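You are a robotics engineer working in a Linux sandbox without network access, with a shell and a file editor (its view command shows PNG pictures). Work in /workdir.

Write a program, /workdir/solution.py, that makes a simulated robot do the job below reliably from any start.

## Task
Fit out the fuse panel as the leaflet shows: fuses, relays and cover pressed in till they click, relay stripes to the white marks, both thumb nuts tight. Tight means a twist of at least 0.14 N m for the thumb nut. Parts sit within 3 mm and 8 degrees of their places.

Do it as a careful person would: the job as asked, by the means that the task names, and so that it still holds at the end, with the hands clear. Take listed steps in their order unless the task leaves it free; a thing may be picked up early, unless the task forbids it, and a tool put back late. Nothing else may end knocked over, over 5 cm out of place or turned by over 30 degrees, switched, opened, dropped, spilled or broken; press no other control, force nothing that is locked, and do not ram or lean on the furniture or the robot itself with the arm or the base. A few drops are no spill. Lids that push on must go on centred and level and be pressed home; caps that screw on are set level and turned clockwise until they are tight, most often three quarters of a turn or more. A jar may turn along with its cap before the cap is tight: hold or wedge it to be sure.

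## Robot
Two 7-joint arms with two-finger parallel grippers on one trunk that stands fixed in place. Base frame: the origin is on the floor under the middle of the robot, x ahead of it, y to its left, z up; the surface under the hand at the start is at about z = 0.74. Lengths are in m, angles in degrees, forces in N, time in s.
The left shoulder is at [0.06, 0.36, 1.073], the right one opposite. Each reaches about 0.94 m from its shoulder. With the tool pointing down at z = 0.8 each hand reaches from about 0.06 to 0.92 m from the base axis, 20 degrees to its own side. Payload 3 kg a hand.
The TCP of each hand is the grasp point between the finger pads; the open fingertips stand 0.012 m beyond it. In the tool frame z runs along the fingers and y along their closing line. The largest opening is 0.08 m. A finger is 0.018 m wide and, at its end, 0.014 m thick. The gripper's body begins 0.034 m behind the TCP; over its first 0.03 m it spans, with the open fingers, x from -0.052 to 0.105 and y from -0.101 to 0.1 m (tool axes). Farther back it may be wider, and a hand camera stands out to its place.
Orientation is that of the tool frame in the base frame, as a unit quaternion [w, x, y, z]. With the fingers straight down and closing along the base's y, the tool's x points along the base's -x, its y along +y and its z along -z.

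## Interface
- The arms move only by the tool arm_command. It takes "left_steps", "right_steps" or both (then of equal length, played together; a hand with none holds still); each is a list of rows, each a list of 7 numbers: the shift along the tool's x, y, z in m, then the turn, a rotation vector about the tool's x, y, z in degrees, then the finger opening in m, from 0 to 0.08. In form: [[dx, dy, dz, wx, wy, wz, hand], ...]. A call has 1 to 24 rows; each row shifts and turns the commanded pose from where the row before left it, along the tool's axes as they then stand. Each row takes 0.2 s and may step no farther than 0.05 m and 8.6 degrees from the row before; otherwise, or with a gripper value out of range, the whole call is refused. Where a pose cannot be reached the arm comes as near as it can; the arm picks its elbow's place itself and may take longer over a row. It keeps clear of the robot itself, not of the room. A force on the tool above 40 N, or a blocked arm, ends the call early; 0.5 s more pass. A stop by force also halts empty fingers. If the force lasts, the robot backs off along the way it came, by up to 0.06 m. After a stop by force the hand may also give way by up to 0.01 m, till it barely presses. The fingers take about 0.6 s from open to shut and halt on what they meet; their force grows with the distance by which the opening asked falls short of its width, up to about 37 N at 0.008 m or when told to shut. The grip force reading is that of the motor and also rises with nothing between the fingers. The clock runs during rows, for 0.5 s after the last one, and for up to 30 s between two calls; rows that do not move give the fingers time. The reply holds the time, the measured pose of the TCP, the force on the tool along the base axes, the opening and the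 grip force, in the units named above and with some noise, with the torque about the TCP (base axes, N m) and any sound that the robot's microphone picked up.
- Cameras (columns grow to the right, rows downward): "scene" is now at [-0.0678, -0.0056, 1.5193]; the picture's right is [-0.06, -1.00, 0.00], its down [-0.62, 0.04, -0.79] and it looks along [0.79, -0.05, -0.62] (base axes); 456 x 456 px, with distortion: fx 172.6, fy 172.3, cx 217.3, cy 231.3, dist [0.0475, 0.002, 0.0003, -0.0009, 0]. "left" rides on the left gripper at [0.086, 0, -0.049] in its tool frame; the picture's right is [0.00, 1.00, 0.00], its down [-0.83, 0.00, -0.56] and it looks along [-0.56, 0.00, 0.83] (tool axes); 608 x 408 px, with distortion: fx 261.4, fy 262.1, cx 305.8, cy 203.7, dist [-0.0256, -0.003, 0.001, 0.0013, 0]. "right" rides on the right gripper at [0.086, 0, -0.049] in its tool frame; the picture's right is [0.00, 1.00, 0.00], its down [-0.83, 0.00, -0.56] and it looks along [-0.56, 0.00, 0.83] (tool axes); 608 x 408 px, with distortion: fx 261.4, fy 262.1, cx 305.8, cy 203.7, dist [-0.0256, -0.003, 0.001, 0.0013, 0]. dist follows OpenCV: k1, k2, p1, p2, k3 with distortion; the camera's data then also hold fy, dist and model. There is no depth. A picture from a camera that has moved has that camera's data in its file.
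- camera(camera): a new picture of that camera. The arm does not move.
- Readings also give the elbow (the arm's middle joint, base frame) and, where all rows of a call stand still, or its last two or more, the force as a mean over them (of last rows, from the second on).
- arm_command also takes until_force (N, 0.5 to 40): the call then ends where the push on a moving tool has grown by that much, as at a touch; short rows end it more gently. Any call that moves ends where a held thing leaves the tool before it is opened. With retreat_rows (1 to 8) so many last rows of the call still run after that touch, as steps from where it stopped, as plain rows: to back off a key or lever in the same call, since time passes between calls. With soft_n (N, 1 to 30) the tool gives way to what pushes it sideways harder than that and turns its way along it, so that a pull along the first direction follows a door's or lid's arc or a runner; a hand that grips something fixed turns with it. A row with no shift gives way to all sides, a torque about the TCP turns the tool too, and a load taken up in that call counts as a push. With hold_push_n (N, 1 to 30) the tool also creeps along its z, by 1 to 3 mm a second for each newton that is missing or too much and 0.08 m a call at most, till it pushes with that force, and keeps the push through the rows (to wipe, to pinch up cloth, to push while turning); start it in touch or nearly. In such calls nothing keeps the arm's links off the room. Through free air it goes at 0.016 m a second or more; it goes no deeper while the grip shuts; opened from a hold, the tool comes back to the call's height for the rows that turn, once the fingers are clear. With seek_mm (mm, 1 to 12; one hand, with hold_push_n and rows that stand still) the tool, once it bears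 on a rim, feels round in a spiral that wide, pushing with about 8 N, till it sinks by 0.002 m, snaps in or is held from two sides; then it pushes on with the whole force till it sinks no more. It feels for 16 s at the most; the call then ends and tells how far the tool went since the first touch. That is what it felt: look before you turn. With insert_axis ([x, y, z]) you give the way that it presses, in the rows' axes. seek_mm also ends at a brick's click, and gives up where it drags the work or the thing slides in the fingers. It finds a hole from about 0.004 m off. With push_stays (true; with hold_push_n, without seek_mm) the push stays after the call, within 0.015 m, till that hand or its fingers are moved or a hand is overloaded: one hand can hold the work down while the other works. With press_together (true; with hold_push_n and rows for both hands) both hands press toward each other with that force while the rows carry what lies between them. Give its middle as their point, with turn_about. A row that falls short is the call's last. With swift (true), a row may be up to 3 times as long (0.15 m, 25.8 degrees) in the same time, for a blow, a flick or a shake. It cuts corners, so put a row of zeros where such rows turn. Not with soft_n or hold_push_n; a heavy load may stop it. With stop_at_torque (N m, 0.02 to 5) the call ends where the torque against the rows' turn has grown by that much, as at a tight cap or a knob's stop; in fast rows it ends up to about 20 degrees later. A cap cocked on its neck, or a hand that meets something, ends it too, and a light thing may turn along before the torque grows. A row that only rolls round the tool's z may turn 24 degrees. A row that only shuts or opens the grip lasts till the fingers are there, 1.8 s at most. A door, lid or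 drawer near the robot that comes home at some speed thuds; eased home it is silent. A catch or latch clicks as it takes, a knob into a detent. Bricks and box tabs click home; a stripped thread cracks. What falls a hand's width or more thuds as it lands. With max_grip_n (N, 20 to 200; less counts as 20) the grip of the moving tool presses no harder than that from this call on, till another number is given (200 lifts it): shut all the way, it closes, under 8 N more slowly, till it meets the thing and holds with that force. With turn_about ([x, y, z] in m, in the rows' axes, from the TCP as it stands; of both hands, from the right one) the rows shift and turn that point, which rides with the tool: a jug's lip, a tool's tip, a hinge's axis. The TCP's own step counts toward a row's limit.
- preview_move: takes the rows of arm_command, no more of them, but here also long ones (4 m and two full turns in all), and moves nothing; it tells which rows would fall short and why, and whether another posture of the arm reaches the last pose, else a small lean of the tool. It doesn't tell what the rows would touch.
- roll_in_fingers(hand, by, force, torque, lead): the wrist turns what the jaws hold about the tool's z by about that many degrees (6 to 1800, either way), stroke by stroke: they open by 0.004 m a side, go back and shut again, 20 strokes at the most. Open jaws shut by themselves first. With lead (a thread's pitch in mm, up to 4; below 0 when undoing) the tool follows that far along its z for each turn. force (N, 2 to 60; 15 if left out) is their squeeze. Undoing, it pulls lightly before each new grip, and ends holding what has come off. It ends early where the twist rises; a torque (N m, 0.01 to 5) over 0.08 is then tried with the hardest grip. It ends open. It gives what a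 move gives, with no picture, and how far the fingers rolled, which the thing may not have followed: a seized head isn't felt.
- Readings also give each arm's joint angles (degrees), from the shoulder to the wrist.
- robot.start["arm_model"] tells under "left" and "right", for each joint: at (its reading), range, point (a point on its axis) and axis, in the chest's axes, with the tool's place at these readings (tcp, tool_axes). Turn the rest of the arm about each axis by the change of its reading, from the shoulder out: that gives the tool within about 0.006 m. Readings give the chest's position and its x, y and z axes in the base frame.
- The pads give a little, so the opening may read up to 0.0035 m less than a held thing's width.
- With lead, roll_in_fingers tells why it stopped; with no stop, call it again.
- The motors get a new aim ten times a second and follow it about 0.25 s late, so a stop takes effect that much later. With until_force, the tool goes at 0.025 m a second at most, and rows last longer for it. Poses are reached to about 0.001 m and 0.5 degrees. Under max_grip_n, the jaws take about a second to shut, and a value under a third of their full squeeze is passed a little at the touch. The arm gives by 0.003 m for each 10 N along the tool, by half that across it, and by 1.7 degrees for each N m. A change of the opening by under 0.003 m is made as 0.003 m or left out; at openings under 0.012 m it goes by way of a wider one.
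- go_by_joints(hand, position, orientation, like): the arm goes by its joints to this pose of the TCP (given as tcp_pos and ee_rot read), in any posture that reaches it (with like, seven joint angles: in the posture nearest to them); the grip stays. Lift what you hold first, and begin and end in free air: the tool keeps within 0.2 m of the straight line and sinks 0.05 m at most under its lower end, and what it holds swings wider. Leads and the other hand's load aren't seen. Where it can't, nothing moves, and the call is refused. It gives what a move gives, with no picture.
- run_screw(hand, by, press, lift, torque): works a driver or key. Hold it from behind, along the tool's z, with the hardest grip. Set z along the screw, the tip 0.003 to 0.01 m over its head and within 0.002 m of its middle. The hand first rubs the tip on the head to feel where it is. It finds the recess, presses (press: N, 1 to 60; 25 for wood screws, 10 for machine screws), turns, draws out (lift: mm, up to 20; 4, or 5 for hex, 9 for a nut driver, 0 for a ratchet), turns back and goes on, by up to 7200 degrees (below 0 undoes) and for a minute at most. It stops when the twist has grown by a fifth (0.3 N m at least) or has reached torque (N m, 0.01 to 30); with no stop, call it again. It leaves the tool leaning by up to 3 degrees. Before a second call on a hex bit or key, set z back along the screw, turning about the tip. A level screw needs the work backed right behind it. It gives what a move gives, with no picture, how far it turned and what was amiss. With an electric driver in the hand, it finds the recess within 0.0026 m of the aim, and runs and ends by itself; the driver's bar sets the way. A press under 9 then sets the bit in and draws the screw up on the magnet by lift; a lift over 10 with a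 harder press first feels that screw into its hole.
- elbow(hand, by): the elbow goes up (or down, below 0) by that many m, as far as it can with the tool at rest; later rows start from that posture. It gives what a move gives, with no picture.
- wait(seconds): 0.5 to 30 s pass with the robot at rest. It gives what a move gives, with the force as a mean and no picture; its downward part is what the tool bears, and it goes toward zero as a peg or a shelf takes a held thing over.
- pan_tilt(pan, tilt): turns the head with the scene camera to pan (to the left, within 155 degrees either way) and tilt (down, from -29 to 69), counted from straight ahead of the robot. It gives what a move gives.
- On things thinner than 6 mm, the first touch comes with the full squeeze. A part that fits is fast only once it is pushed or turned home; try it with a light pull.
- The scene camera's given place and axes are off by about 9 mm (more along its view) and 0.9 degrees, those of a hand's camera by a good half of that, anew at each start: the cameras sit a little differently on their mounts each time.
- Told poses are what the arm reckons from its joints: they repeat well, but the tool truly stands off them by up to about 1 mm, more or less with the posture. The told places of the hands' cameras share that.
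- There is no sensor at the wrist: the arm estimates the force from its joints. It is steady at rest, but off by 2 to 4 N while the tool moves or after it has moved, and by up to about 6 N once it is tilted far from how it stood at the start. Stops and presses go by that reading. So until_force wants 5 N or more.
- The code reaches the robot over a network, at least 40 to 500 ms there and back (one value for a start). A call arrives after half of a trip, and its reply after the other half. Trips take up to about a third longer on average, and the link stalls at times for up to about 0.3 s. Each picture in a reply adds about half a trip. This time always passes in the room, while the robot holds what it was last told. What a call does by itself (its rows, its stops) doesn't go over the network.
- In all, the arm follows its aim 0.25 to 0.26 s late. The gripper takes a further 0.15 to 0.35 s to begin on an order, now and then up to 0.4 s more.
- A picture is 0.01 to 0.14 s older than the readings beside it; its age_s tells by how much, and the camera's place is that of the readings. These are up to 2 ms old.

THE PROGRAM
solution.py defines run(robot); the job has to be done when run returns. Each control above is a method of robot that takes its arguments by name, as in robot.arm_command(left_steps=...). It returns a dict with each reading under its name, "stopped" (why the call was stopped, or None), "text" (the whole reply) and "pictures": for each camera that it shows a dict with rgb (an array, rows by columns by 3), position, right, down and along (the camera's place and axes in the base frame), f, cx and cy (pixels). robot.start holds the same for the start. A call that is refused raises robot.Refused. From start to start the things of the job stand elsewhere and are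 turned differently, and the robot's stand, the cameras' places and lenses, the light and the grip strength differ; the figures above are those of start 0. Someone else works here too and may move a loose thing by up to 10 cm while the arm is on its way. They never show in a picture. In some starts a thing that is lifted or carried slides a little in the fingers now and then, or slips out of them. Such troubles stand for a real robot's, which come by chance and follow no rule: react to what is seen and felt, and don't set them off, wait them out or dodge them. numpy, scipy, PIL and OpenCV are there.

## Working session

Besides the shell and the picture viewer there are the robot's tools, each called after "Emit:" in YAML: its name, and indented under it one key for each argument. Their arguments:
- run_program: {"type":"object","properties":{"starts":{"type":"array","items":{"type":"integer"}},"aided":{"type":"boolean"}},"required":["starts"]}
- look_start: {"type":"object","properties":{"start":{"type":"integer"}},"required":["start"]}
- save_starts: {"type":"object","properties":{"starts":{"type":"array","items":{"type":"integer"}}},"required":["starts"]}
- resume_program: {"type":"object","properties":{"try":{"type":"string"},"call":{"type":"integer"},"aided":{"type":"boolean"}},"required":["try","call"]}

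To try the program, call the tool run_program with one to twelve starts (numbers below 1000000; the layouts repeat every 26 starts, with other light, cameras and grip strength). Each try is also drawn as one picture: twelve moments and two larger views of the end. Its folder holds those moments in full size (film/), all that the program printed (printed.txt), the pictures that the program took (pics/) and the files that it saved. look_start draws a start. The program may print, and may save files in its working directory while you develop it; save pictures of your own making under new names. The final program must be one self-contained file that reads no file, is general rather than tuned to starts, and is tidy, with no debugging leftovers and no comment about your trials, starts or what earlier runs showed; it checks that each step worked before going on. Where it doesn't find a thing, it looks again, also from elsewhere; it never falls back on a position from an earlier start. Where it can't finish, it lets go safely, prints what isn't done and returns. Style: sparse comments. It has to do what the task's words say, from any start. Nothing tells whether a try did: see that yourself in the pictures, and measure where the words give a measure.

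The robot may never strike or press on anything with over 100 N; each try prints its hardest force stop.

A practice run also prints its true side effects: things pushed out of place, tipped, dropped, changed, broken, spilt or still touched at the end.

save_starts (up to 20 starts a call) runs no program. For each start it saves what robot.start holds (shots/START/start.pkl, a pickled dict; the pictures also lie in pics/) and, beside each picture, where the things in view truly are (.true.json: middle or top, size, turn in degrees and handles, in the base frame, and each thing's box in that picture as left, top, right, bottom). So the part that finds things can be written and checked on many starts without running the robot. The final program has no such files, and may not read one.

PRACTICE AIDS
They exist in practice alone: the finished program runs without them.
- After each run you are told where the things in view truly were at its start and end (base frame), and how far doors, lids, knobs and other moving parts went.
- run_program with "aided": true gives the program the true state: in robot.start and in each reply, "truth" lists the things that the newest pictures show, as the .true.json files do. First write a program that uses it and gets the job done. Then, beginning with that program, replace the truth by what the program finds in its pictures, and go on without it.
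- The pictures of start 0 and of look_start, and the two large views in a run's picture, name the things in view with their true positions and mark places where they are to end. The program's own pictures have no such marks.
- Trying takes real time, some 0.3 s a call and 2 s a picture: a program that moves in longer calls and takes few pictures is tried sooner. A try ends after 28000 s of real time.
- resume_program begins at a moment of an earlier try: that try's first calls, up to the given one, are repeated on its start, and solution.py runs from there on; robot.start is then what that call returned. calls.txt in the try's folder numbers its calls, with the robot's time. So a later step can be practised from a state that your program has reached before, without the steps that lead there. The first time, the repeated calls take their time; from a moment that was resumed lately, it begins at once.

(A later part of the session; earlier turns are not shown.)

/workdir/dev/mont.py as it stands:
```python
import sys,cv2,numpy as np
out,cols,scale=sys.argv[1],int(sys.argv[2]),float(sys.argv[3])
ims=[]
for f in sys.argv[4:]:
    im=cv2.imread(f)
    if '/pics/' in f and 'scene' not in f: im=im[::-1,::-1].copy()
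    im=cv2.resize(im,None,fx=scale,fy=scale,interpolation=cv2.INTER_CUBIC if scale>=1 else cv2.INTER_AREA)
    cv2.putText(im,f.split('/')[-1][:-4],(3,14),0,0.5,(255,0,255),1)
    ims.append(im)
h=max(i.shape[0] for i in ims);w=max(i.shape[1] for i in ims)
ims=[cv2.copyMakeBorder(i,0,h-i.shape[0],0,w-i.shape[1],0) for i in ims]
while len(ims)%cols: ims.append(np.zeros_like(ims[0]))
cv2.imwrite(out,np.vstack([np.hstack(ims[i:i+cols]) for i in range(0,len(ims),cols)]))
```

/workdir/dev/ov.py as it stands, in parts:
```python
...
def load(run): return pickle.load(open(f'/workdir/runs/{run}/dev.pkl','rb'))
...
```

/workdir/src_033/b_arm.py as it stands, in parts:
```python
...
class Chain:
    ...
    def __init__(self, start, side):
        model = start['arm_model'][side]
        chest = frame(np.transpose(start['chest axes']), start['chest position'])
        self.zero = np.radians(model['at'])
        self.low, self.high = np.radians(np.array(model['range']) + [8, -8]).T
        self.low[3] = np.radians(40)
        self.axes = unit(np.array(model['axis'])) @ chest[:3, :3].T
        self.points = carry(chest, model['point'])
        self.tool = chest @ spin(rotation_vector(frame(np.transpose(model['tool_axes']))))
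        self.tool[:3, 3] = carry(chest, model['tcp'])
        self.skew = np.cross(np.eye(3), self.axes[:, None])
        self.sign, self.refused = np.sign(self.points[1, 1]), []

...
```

View /workdir/tmp/m113.png

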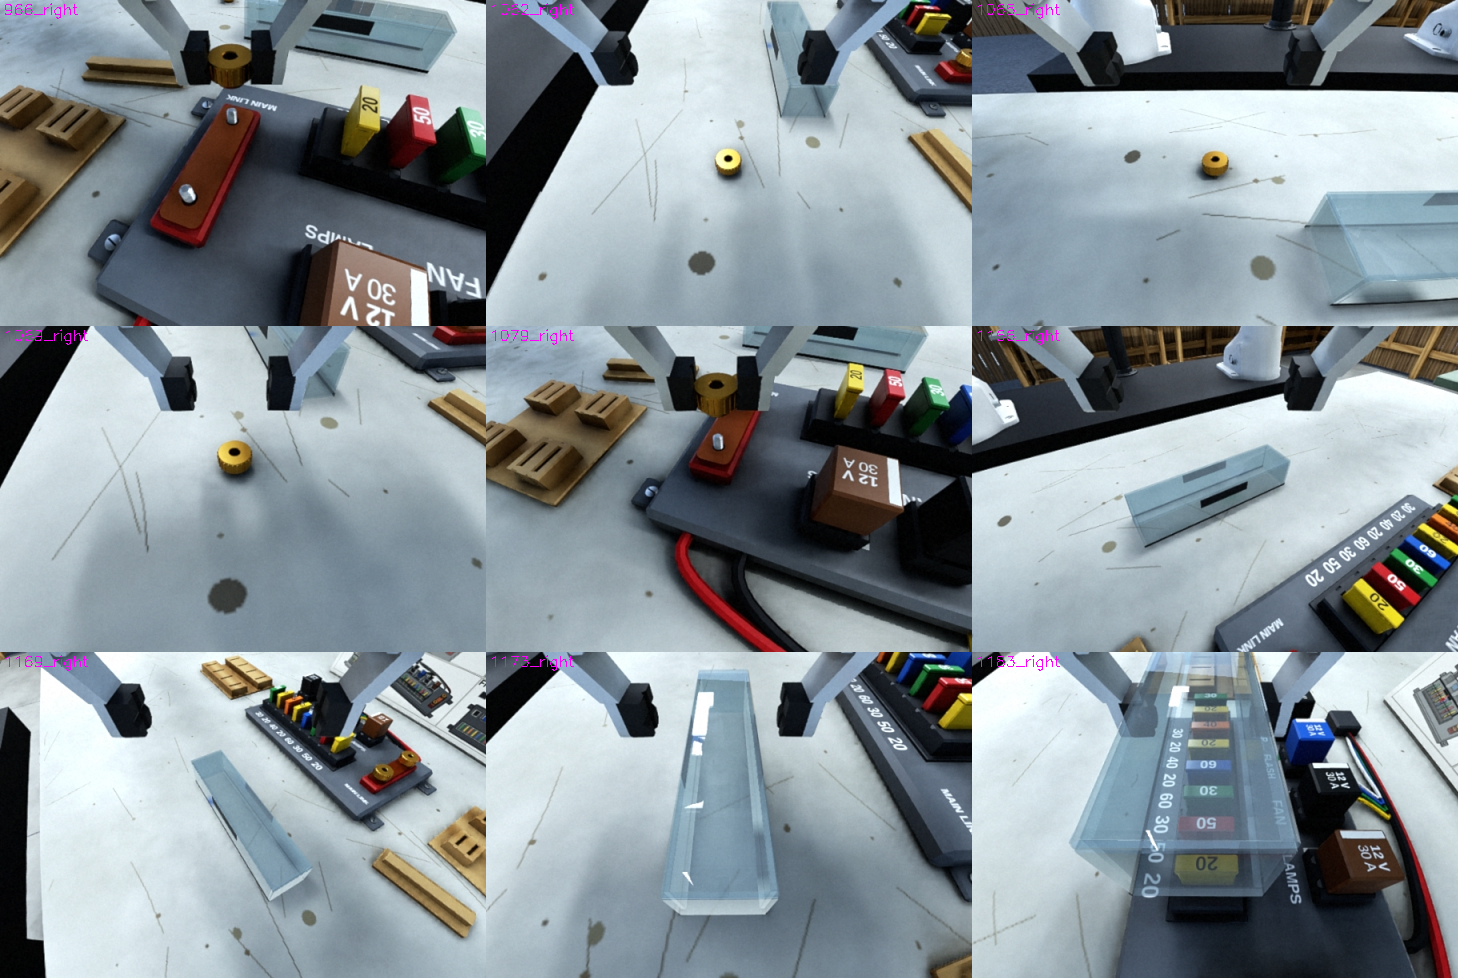

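View /workdir/tmp/m137.png

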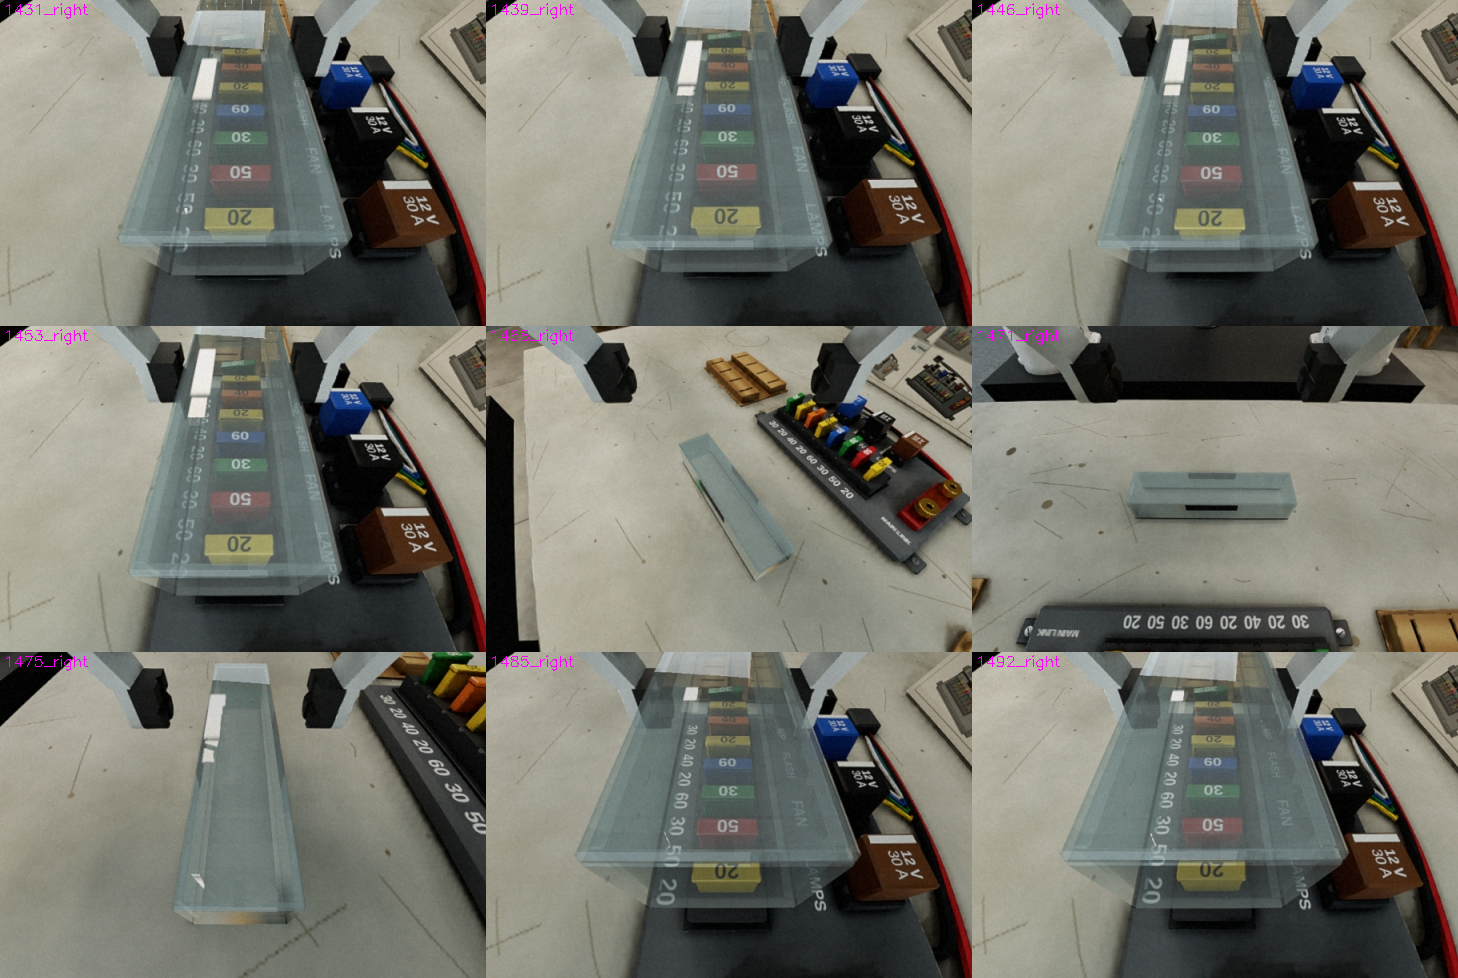

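```bash
cd /workdir && cat > tmp/z.py <<'E'
import cv2, numpy as np
P='/workdir/runs/033_start137/pics/%s.png'
def crop(n,x0,y0,x1,y1,s,p=P):
    im=cv2.imread(p%n)[::-1,::-1][y0:y1,x0:x1]; im=cv2.resize(im,None,fx=s,fy=s,interpolation=cv2.INTER_CUBIC)
    im=np.clip(im.astype(float)*1.4,0,255).astype(np.uint8); cv2.putText(im,n,(3,14),0,.5,(255,0,255),1); return im
a=[crop('1468_right',330,70,450,170,4),crop('1475_right',488,0,608,100,4),crop('1453_right',240,20,360,120,4),
   crop('1485_right',240,20,360,120,4),crop('1492_right',240,20,360,120,4),crop('1183_right',240,20,360,120,4,'/workdir/runs/033_start113/pics/%s.png')]
cv2.imwrite('/workdir/tmp/z.png',np.vstack([np.hstack(a[:3]),np.hstack(a[3:])]))
E
dev/py /workdir/tmp/z.py; ls runs/033_start137/pics/*.png | sed 's/.*\///' | sort -V | xargs; tail -75 runs/033_start137/calls.txt | cut -c1-60 | xargs; ls runs/033_start137/film
```

```text
000_left.png 000_right.png 000_scene.png 007_left.png 011_left.png 014_left.png 019_right.png 023_right.png 026_right.png 031_left.png 035_left.png 039_left.png 044_right.png 047_right.png 051_right.png 055_right.png 059_right.png 064_right.png 083_right.png 087_right.png 092_right.png 103_right.png 115_left.png 119_left.png 137_right.png 140_right.png 145_right.png 156_right.png 167_left.png 172_left.png 184_right.png 187_right.png 192_right.png 197_right.png 200_right.png 204_right.png 207_right.png 211_right.png 224_right.png 227_right.png 231_right.png 234_right.png 238_right.png 248_right.png 259_left.png 263_left.png 275_right.png 278_right.png 283_right.png 295_right.png 299_right.png 305_left.png 308_left.png 311_left.png 314_left.png 318_left.png 321_left.png 325_right.png 328_right.png 331_right.png 334_right.png 338_right.png 341_right.png 345_left.png 348_left.png 351_left.png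 355_right.png 359_right.png 362_right.png 366_right.png 369_right.png 374_left.png 384_left.png 394_right.png 398_right.png 409_right.png 412_right.png 417_left.png 426_left.png 437_right.png 441_right.png 453_left.png 456_left.png 460_left.png 469_left.png 480_right.png 484_right.png 495_left.png 498_left.png 503_left.png 514_left.png 517_left.png 520_left.png 523_left.png 528_left.png 545_right.png 548_right.png 552_right.png 564_right.png 574_left.png 578_left.png 589_left.png 592_left.png 596_left.png 606_left.png 617_right.png 621_right.png 631_right.png 634_right.png 638_right.png 647_right.png 658_left.png 662_left.png 669_left.png 676_left.png 686_left.png 690_left.png 694_left.png 705_left.png 708_left.png 711_left.png 714_left.png 720_left.png 732_left.png 735_left.png 738_left.png 741_left.png 753_left.png 756_left.png 759_left.png 762_left.png 767_left.png 779_left.png 782_left.png 785_left.png 788_left.png 801_left.png 804_left.png 816_left.png 820_left.png 823_left.png 826_left.png 831_left.png 842_left.png 845_left.png 848_left.png 852_left.png 856_left.png 867_left.png 870_left.png 873_left.png 876_left.png 888_left.png 891_left.png 896_left.png 917_right.png 921_right.png 926_left.png 935_left.png 945_right.png 949_right.png 960_left.png 963_left.png 967_left.png 977_left.png 987_right.png 991_right.png 1001_right.png 1004_right.png 1008_right.png 1024_right.png 1027_right.png 1033_left.png 1042_left.png 1052_right.png 1056_right.png 1066_right.png 1069_right.png 1073_right.png 1083_right.png 1097_right.png 1100_right.png 1104_right.png 1114_right.png 1200_right.png 1203_right.png 1209_left.png 1218_left.png 1228_right.png 1232_right.png 1314_left.png 1317_left.png 1321_left.png 1340_right.png 1343_right.png 1347_right.png 1359_right.png 1362_right.png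 1365_right.png 1368_right.png 1372_right.png 1382_right.png 1389_right.png 1396_right.png 1403_right.png 1410_right.png 1417_right.png 1424_right.png 1431_right.png 1439_right.png 1446_right.png 1453_right.png 1468_right.png 1471_right.png 1475_right.png 1485_right.png 1492_right.png
1352 2533.0 s camera 1353 2534.0 s arm_command 1354 2535.1 s arm_command 1355 2537.2 s arm_command 1356 2538.9 s arm_command 1357 2539.8 s arm_command 1358 2540.7 s arm_command 1359 2540.8 s camera 1360 2541.8 s arm_command 1361 2542.7 s arm_command 1362 2544.8 s arm_command 1363 2546.9 s arm_command 1364 2547.8 s arm_command 1365 2548.6 s arm_command 1366 2548.8 s camera 1367 2549.8 s arm_command 1368 2550.8 s arm_command 1369 2552.9 s arm_command 1370 2554.8 s arm_command 1371 2555.7 s arm_command 1372 2556.5 s arm_command 1373 2556.7 s camera 1374 2557.7 s arm_command 1375 2558.8 s arm_command 1376 2561.7 s arm_command 1377 2563.4 s arm_command 1378 2564.3 s arm_command 1379 2565.2 s arm_command 1380 2565.4 s camera 1381 2566.4 s arm_command 1382 2567.5 s arm_command 1383 2569.6 s arm_command 1384 2571.4 s arm_command 1385 2572.8 s arm_command 1386 2574.5 s go_by_joints 1387 2576.7 s arm_command 1388 2577.8 s arm_command 1389 2579.1 s arm_command 1390 2580.6 s arm_command 1391 2582.9 s go_by_joints 1392 2585.8 s go_by_joints 1393 2587.8 s arm_command 1394 2588.7 s arm_command 1395 2588.8 s camera 1396 2592.6 s go_by_joints 1397 2593.5 s arm_command 1398 2593.7 s camera 1399 2597.8 s go_by_joints 1400 2599.1 s arm_command 1401 2599.9 s arm_command 1402 2600.1 s camera 1403 2601.7 s arm_command 1404 2603.8 s arm_command 1405 2604.7 s arm_command 1406 2606.5 s arm_command 1407 2608.0 s arm_command 1408 2609.0 s arm_command 1409 2610.9 s go_by_joints 1410 2613.2 s arm_command 1411 2614.0 s arm_command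 1412 2614.2 s camera 1413 2615.2 s arm_command 1414 2616.2 s arm_command 1415 2619.2 s arm_command 1416 2621.1 s arm_command 1417 2622.0 s arm_command 1418 2622.9 s arm_command 1419 2623.0 s camera 1420 2624.1 s arm_command 1421 2624.9 s arm_command 1422 2628.7 s arm_command 1423 2631.1 s arm_command 1424 2632.4 s arm_command 1425 2633.9 s arm_command 1426 2636.7 s go_by_joints
00_0s.png
01_48s.png
02_145s.png
03_228s.png
04_361s.png
05_559s.png
06_863s.png
07_1068s.png
08_1354s.png
09_1670s.png
10_2177s.png
11_2637s.png
```

View /workdir/tmp/z.png

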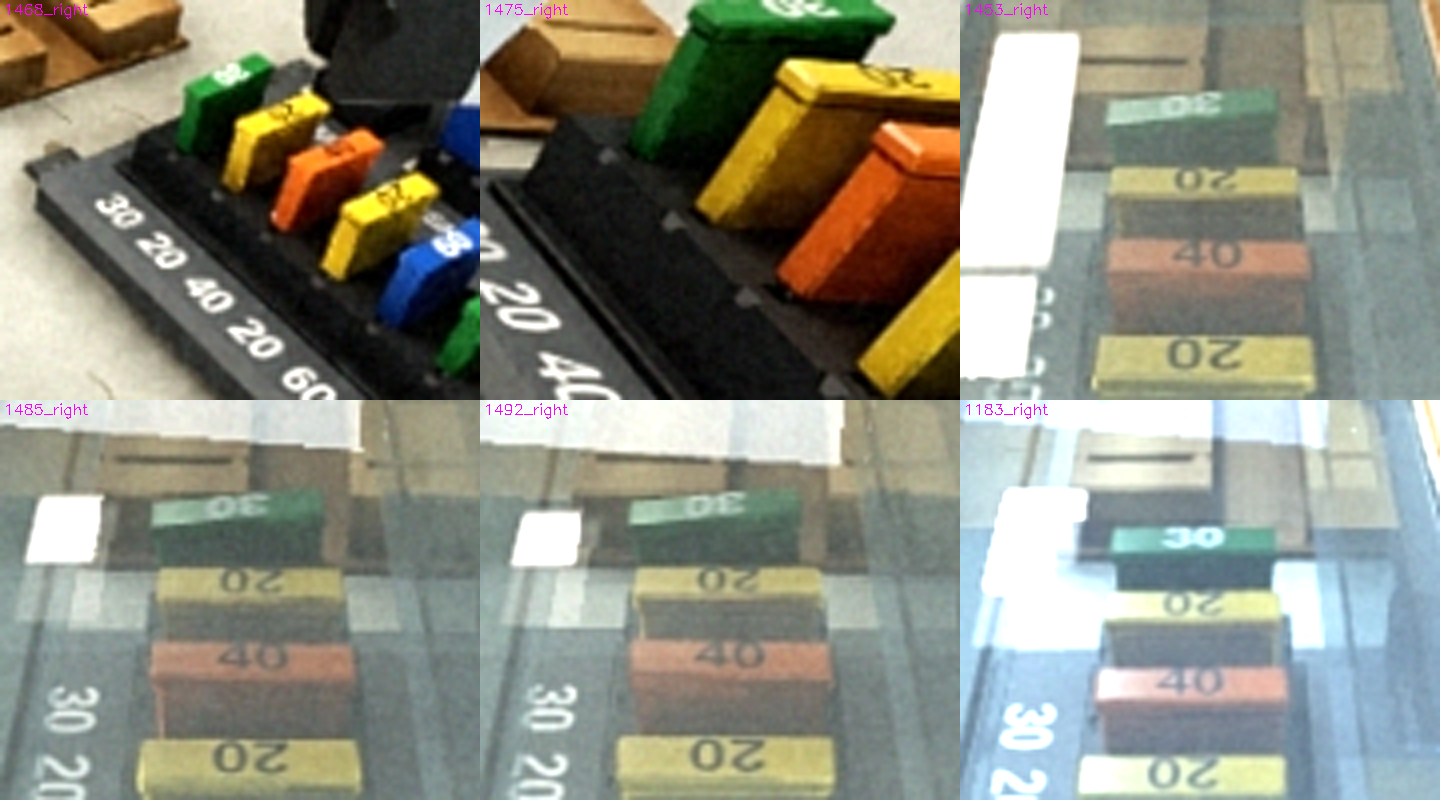

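View /workdir/runs/033_start137/film.png

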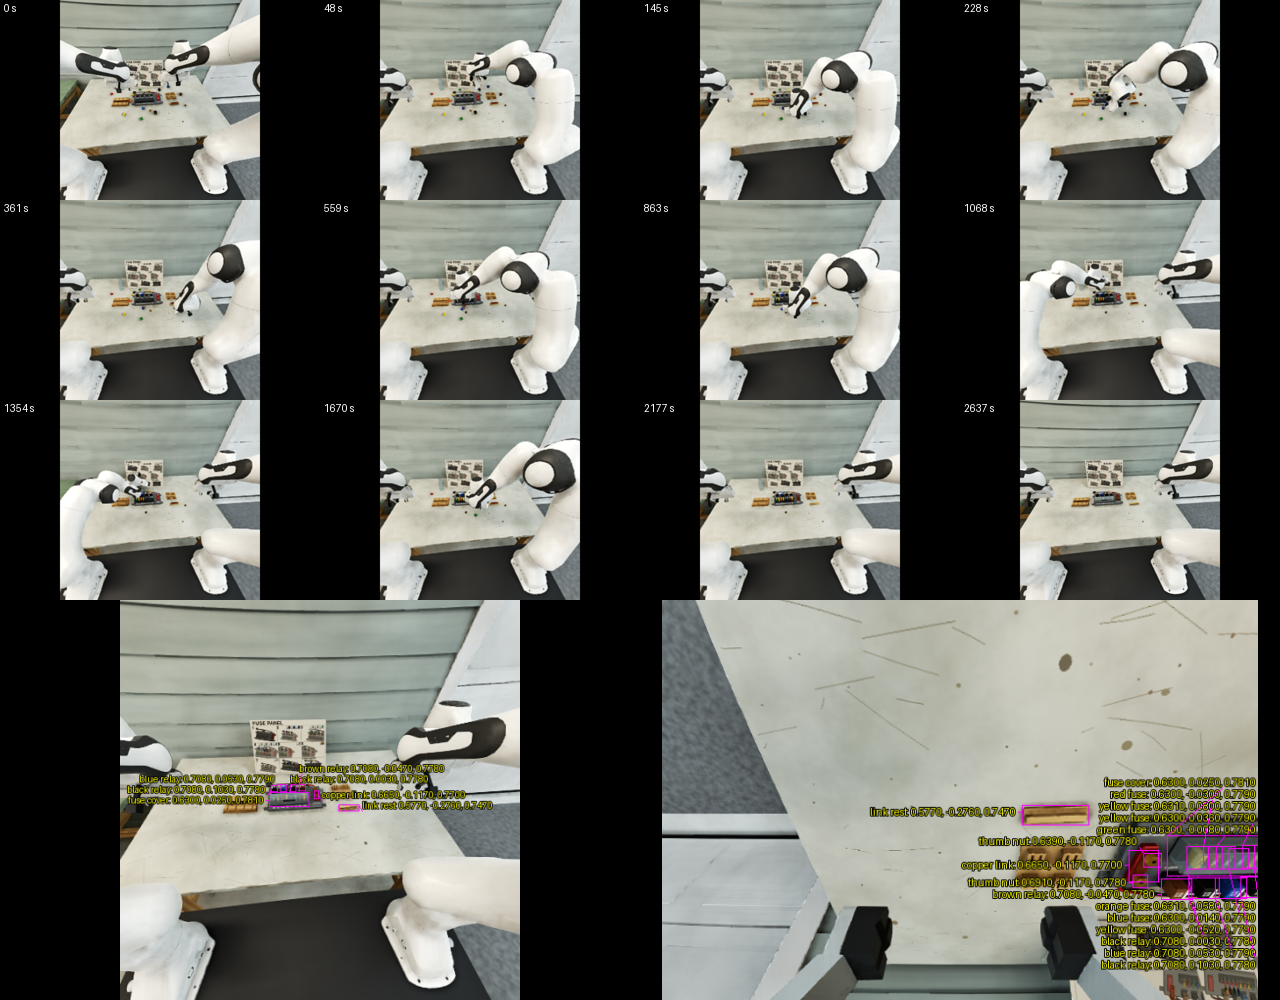

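```bash
cd /workdir; dev/py dev/mont.py /workdir/tmp/m.png 4 0.62 $(for n in 295_right 299_right 305_left 311_left 318_left 325_right 334_right 341_right 345_left 351_left 359_right 369_right 374_left 384_left 394_right 398_right 409_right 412_right 417_left 426_left; do echo /workdir/runs/033_start137/pics/$n.png; done); sed -n '/def prod/,/def lay_link/p' src/g_job.py
```

```text
    def prod(self, arm, seat, force=0):
        """Feel for the part with shut fingertips and press it; how far it stands off the height of its place."""
        top = self.bench.panel @ seat.pose @ shift(-seat.kind.half[2] * Z)
        tool = shift(spot(top) + FINGERTIP * Z) @ downward(heading(-arm.pose[:3, 0]))
        arm.grip(0)
        self.go(arm, shift(0.016 * Z) @ tool)
        arm.rise(-0.027, step=0.003, until_force=8)
        if force and arm.height > spot(tool)[2] - 2 * MM:
            arm.move(shift(-(0.006 + GIVE * force) * Z) @ tool, step=0.002, until_force=force)
        height = arm.height - spot(tool)[2]
        arm.rise(0.05)
        return height

    def press_home(self, arm, seat):
        """A relay has to click, for on its side it is just as tall; other parts may pass by their height."""
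        height = self.prod(arm, seat, 0 if seat.kind is MAIN_LINK else 34)
        if 'click' not in self.sounds and (seat.kind.family == 'relay' or abs(height) > 2 * MM):
            raise Setback('it did not go home')

    def press_in(self, arm, seat):
        def pressed(force):
            """Whether it clicks, or at least goes on in."""
            if 'click' not in self.sounds:
                arm.rise(-0.011 - GIVE * force, step=0.002, until_force=force)
            if 'click' not in self.sounds:
                self.measure(arm, trust=0.12)
            return 'click' in self.sounds or self.way_left(arm, seat) < 0.65 * seat.mouth

        self.sounds.discard('click')
        for _ in self.offers(arm, seat):
            if pressed(24) and pressed(34):
                break
        part = self.release(arm, 0.009)
        if 'click' not in self.sounds:
            self.press_home(arm, seat)
        return part

    def lay_link(self, arm, seat):
```

View /workdir/tmp/m.png

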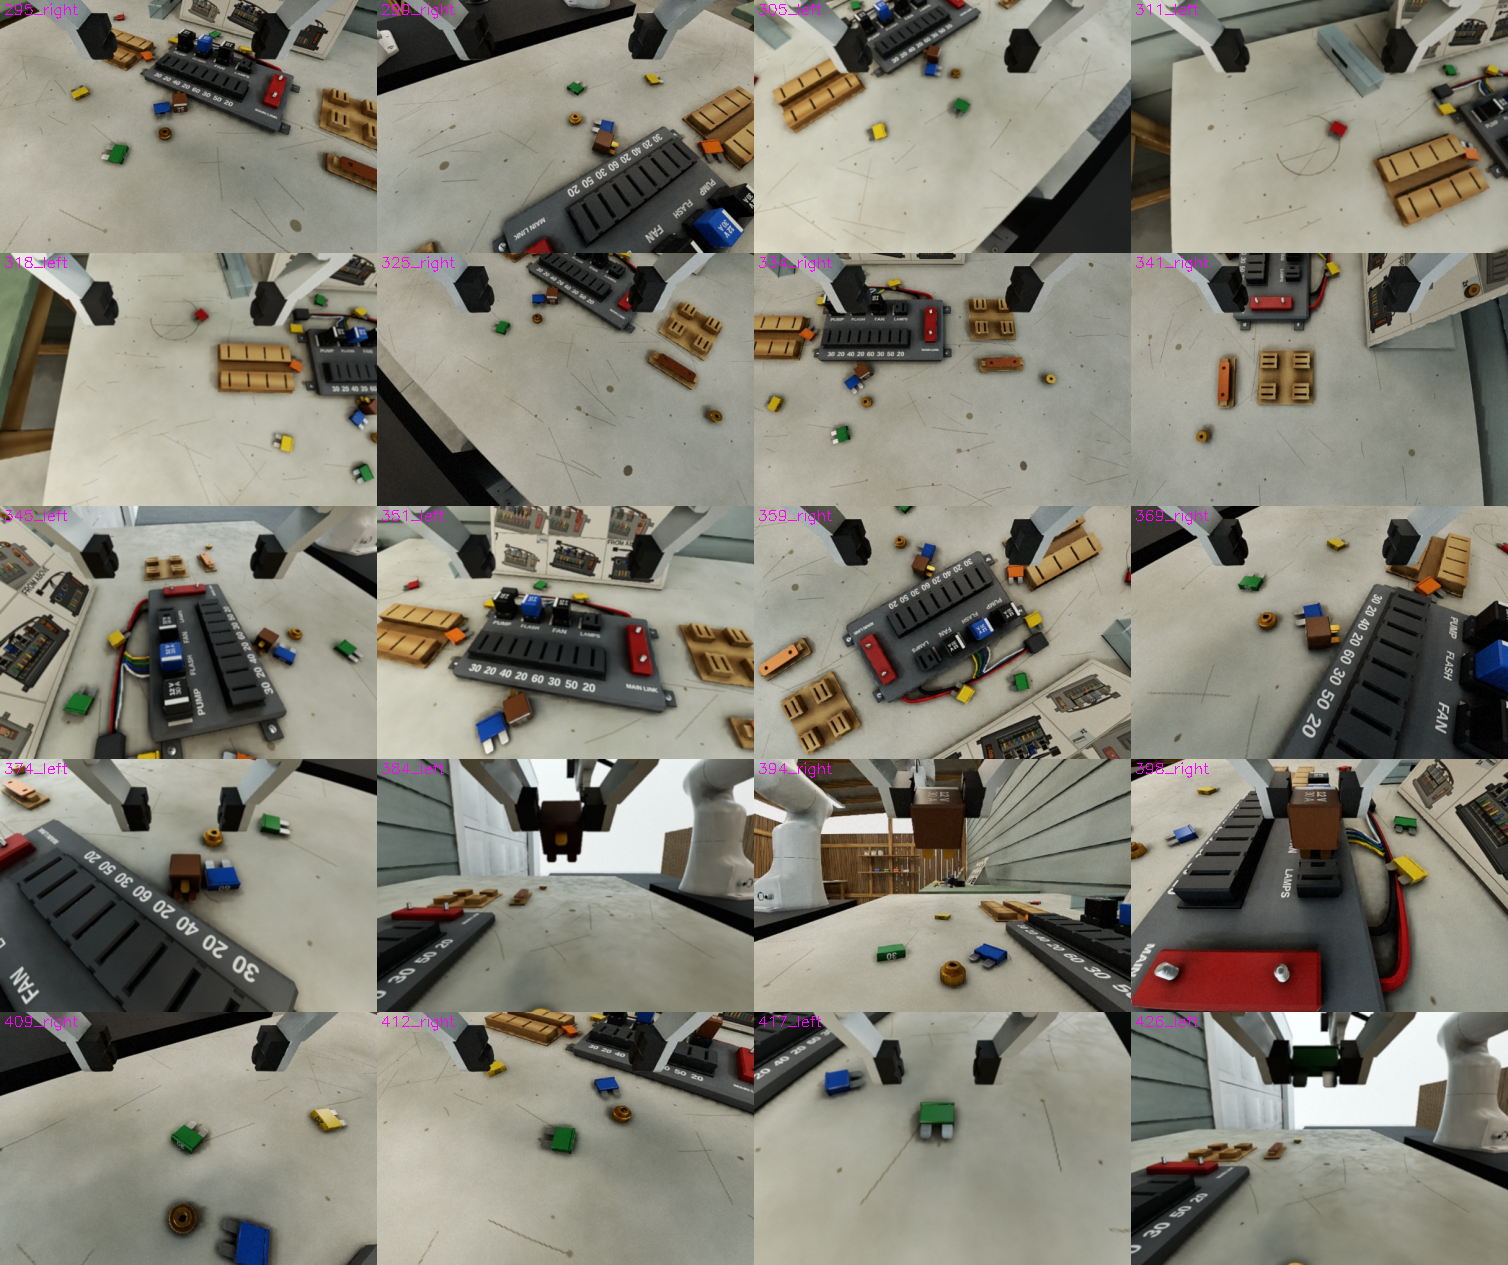

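```bash
cd /workdir && dev/py dev/mont.py /workdir/tmp/m.png 4 0.62 $(for n in 441_right 456_left 484_right 498_left 517_left 528_left 548_right 564_right 578_left 592_left 621_right 634_right 662_left 669_left 676_left 690_left 694_left 708_left 720_left 735_left; do echo /workdir/runs/033_start137/pics/$n.png; done)
```

```text
(no output)
```

View /workdir/tmp/m.png

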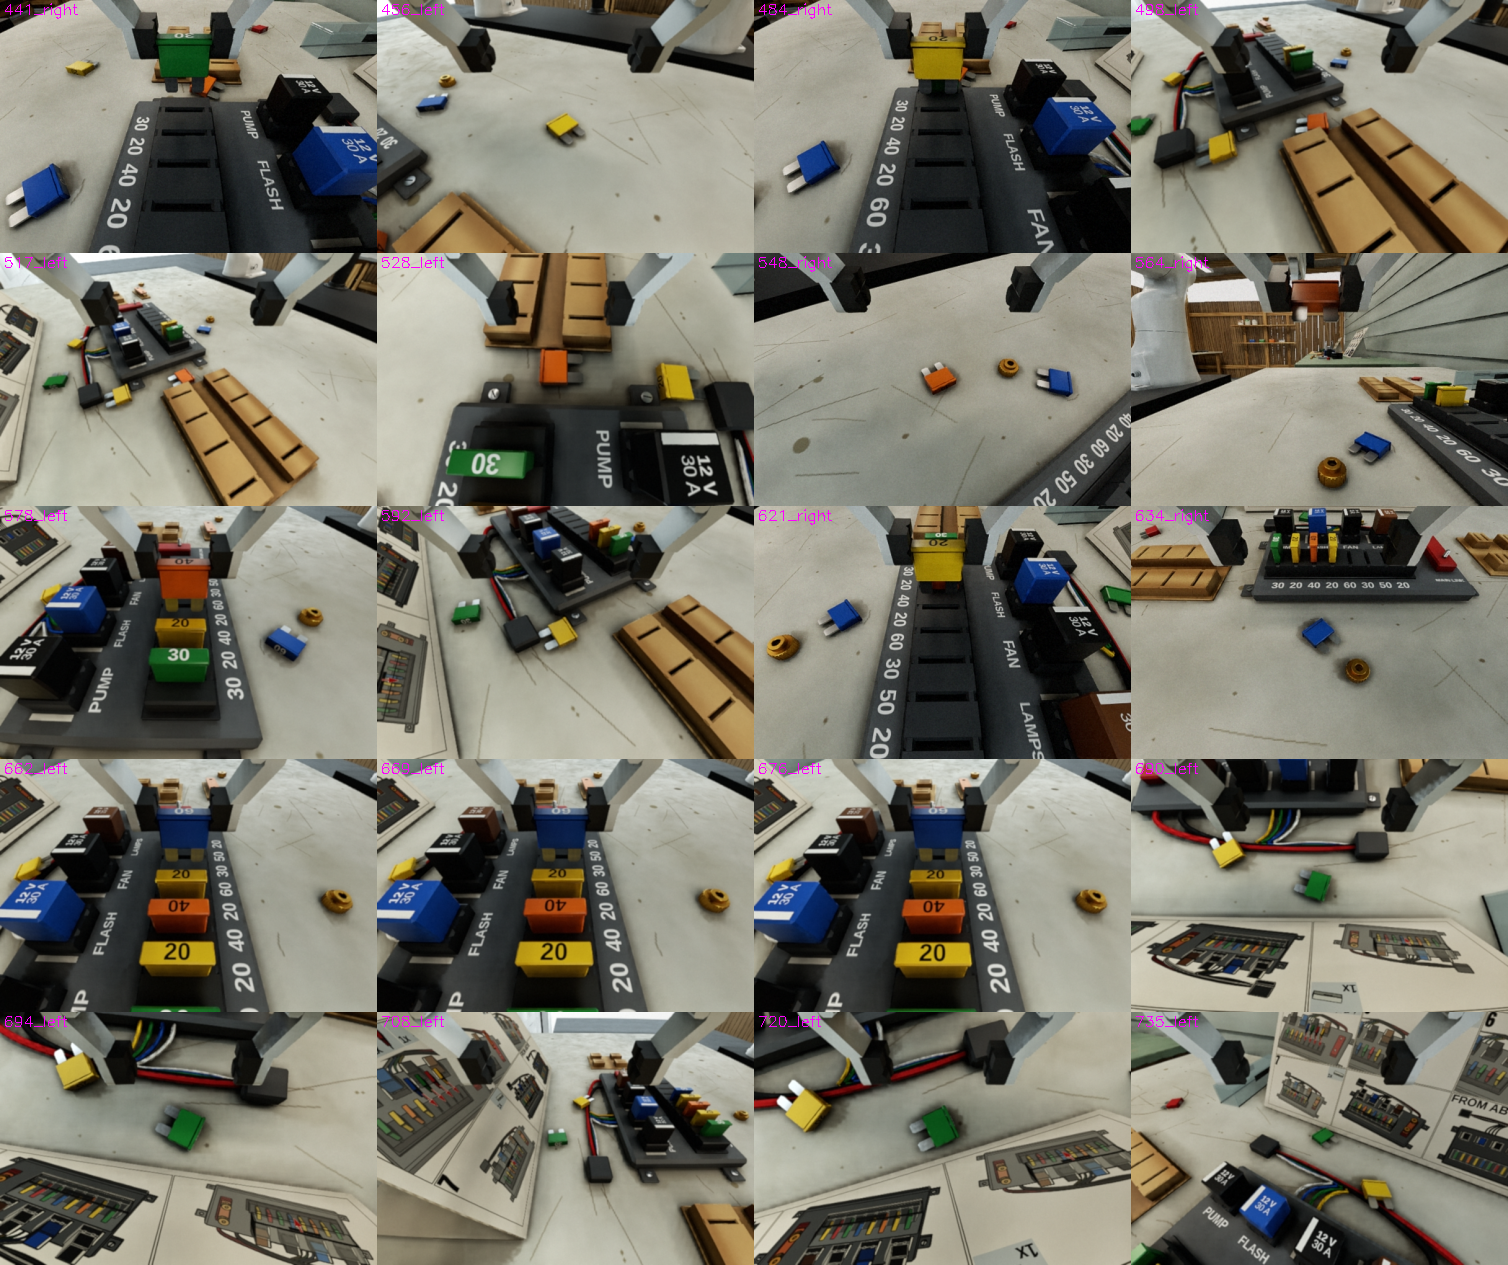

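```bash
cd /workdir && cat runs/033_start137/pics/578_left.json | head -c 700; cat > dev/slot.py <<'E'
"""slot.py run x y z from to [half]: crops of one place from all hand pictures, with a seated fuse's top drawn"""
import sys,glob,json,cv2,numpy as np,re
run=sys.argv[1]; c=np.array(list(map(float,sys.argv[2:5]))); a,b=map(int,sys.argv[5:7]); half=float(sys.argv[7]) if len(sys.argv)>7 else .035
out=[]
for f in sorted(glob.glob(f'/workdir/runs/{run}/pics/*t.png'),key=lambda f:int(f.split('/')[-1].split('_')[0])):
    n=int(f.split('/')[-1].split('_')[0])
    if not a<=n<=b: continue
    j=json.load(open(f[:-4]+'.json')); R=np.array([j['right'],j['down'],j['along']]); p=np.array(j['position'])
    def pr(P):
        q=(np.atleast_2d(P)-p)@R.T; uv=q[:,:2]/q[:,2:]; r2=(uv**2).sum(1,keepdims=True); d=j['dist']
        return uv*(1+d[0]*r2+d[1]*r2**2)*j['f']+[j['cx'],j['cy']],q[:,2]
    uv,z=pr(c); uv=uv[0]
    if z[0]<.03 or z[0]>.33 or not(5<uv[0]<603 and 5<uv[1]<403): continue
    s=90/(half*j['f']/z[0]); M=np.array([[-s,0,90+s*uv[0]],[0,-s,90+s*uv[1]]])
    im=cv2.warpAffine(cv2.imread(f),M,(180,180),flags=cv2.INTER_CUBIC); im=np.clip(im*1.4,0,255).astype(np.uint8)
    cv2.putText(im,f.split('/')[-1][:-4],(2,12),0,.42,(255,0,255),1); out.append(im)
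while len(out)%8: out.append(np.zeros_like(out[0]))
cv2.imwrite('/workdir/tmp/s.png',np.vstack([np.hstack(out[i:i+8]) for i in range(0,len(out),8)])); print(len(out))
E
dev/py /workdir/dev/slot.py 033_start137 .6305 .091 .787 490 1400 .032
```

```text
{"position": [0.6288, 0.1527, 0.8617], "right": [1.0, -0.0001, -0.0035], "down": [0.0023, -0.735, 0.678], "along": [-0.0026, -0.678, -0.735], "f": 261.4, "cx": 305.8, "cy": 203.7, "fy": 262.1, "dist": [-0.0256, -0.003, 0.001, 0.0013, 0], "model": "radial", "age_s": 0.044}48
```

View /workdir/tmp/s.png

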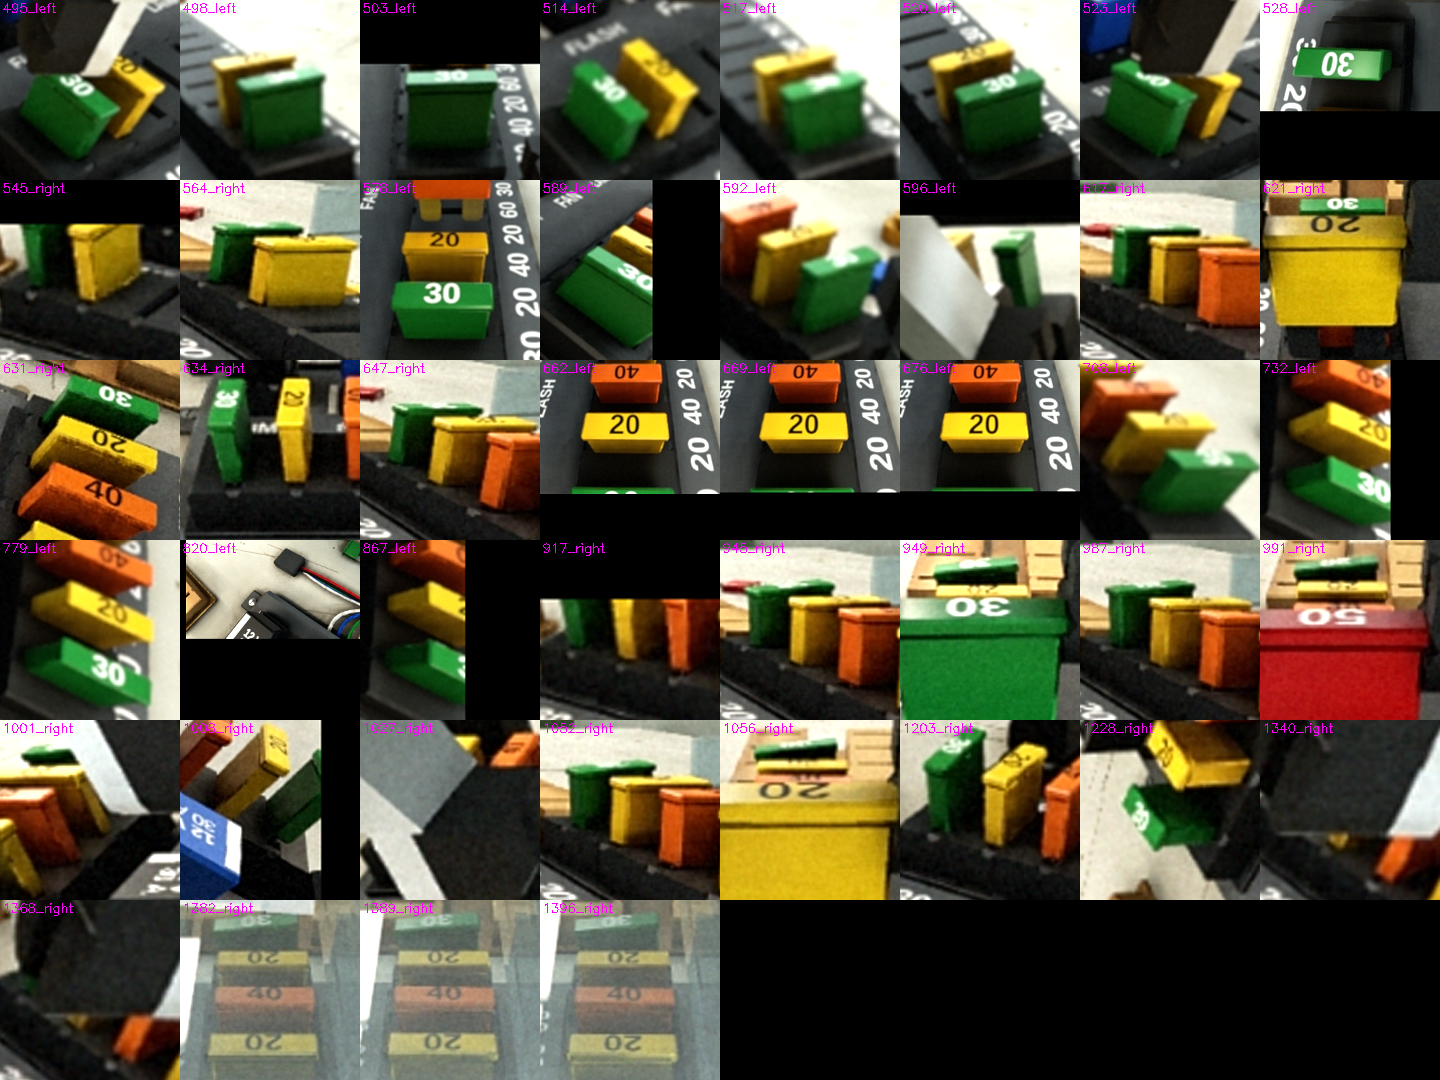

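```bash
cd /workdir && dev/py dev/mont.py /workdir/tmp/m.png 4 0.62 $(for n in 801_left 804_left 816_left 820_left 823_left 831_left 842_left 845_left 852_left 856_left 867_left 870_left 873_left 876_left 888_left 891_left 896_left 917_right 921_right 926_left; do echo /workdir/runs/033_start137/pics/$n.png; done); awk '$1>=740 && $1<=900' runs/033_start137/calls.txt | sed 's/arm_command/a/; s/go_by_joints/J/; s/ s / /' | xargs; for n in 856 867 870 873 876 888 891 896; do cat runs/033_start137/pics/${n}_left.json | cut -c1-150; echo; done
```

```text
740 1365.1 a 741 1366.0 a 742 1366.2 camera 743 1370.3 J 744 1371.1 a 745 1371.3 camera 746 1402.4 a 747 1405.8 J 748 1409.3 a 749 1411.2 a 750 1413.5 a 751 1414.3 a 752 1417.8 a 753 1419.0 a 754 1421.6 J 755 1423.1 a 756 1424.0 a 757 1424.2 camera 758 1427.5 J 759 1428.4 a 760 1428.5 camera 761 1432.5 J 762 1433.3 a 763 1433.5 camera 764 1437.6 J 765 1438.5 a 766 1438.6 camera 767 1461.2 J 768 1465.2 a 769 1467.7 a 770 1468.6 a 771 1468.9 camera 772 1470.5 a 773 1472.9 a 774 1475.9 a 775 1477.6 a 776 1478.8 a 777 1480.1 a 778 1483.6 J 779 1487.7 J 780 1488.9 a 781 1489.8 a 782 1490.0 camera 783 1493.4 J 784 1494.3 a 785 1494.4 camera 786 1497.4 J 787 1498.3 a 788 1498.4 camera 789 1502.6 J 790 1503.5 a 791 1503.6 camera 792 1508.7 J 793 1510.6 a 794 1511.5 a 795 1511.6 camera 796 1513.2 a 797 1515.3 a 798 1516.2 a 799 1518.2 a 800 1519.7 a 801 1521.2 a 802 1524.8 J 803 1528.8 J 804 1529.9 a 805 1530.8 a 806 1530.9 camera 807 1534.4 J 808 1535.2 a 809 1535.4 camera 810 1538.4 J 811 1539.2 a 812 1539.4 camera 813 1543.6 J 814 1544.4 a 815 1544.6 camera 816 1576.3 J 817 1579.5 a 818 1581.5 a 819 1583.4 a 820 1584.3 a 821 1586.3 a 822 1587.5 a 823 1589.3 J 824 1590.8 a 825 1591.7 a 826 1591.8 camera 827 1596.0 J 828 1596.9 a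 829 1597.0 camera 830 1622.6 J 831 1626.6 a 832 1629.5 a 833 1630.3 a 834 1630.5 camera 835 1632.1 a 836 1634.1 a 837 1635.0 a 838 1636.9 a 839 1638.4 a 840 1639.5 a 841 1641.0 a 842 1645.9 J 843 1649.4 J 844 1652.8 a 845 1655.1 a 846 1656.6 a 847 1657.9 a 848 1659.3 a 849 1662.2 J 850 1664.2 J 851 1665.5 a 852 1666.4 a 853 1666.5 camera 854 1670.4 J 855 1671.2 a 856 1671.4 camera 857 1675.6 J 858 1678.2 J 859 1679.0 a 860 1679.9 a 861 1680.1 camera 862 1681.6 a 863 1683.7 a 864 1684.5 a 865 1686.3 a 866 1687.8 a 867 1689.0 a 868 1693.7 J 869 1694.6 a 870 1694.8 camera 871 1696.2 a 872 1700.1 J 873 1702.9 a 874 1704.5 a 875 1706.1 a 876 1707.4 a 877 1709.4 a 878 1713.1 J 879 1714.0 a 880 1714.1 camera 881 1717.3 J 882 1720.0 a 883 1720.9 a 884 1721.1 camera 885 1722.1 a 886 1723.2 a 887 1724.9 a 888 1728.1 a 889 1729.3 a 890 1730.8 a 891 1733.6 J 892 1737.1 J 893 1738.3 a 894 1739.2 a 895 1739.4 camera 896 1742.5 J 897 1743.3 a 898 1743.5 camera 899 1745.9 J 900 1747.3 a
{"position": [0.8564, 0.069, 0.8827], "right": [0.1431, -0.9895, 0.0193], "down": [-0.9896, -0.1428, 0.0164], "along": [-0.0136, -0.0215, -0.9997], "f

{"position": [0.7752, 0.1911, 0.9521], "right": [0.8658, 0.5004, -0.0053], "down": [0.4164, -0.7146, 0.562], "along": [0.2775, -0.4888, -0.8271], "f":

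{"position": [0.6868, -0.0255, 0.9177], "right": [-0.5005, 0.8658, 0.0012], "down": [0.5986, 0.345, 0.7229], "along": [0.6255, 0.3625, -0.6909], "f": 

{"position": [0.7358, 0.1289, 0.8665], "right": [0.499, 0.8666, 0.0001], "down": [0.6029, -0.3473, 0.7182], "along": [0.6224, -0.3582, -0.6958], "f": 

{"position": [0.8869, 0.0632, 0.9176], "right": [-0.0018, -1.0, 0.002], "down": [-0.9769, 0.0023, 0.2137], "along": [-0.2137, -0.0016, -0.9769], "f": 

{"position": [0.866, 0.0561, 0.9167], "right": [-0.002, -1.0, 0.0032], "down": [-0.9763, 0.0026, 0.2164], "along": [-0.2164, -0.0027, -0.9763], "f": 2

{"position": [0.7146, 0.1228, 0.866], "right": [0.5017, 0.8651, 0.0023], "down": [0.5984, -0.3489, 0.7212], "along": [0.6246, -0.3604, -0.6927], "f": 

{"position": [0.8567, 0.0486, 0.8831], "right": [-0.3039, -0.9502, -0.0695], "down": [-0.9527, 0.3032, 0.0208], "along": [0.0013, 0.0726, -0.9974], "f
```

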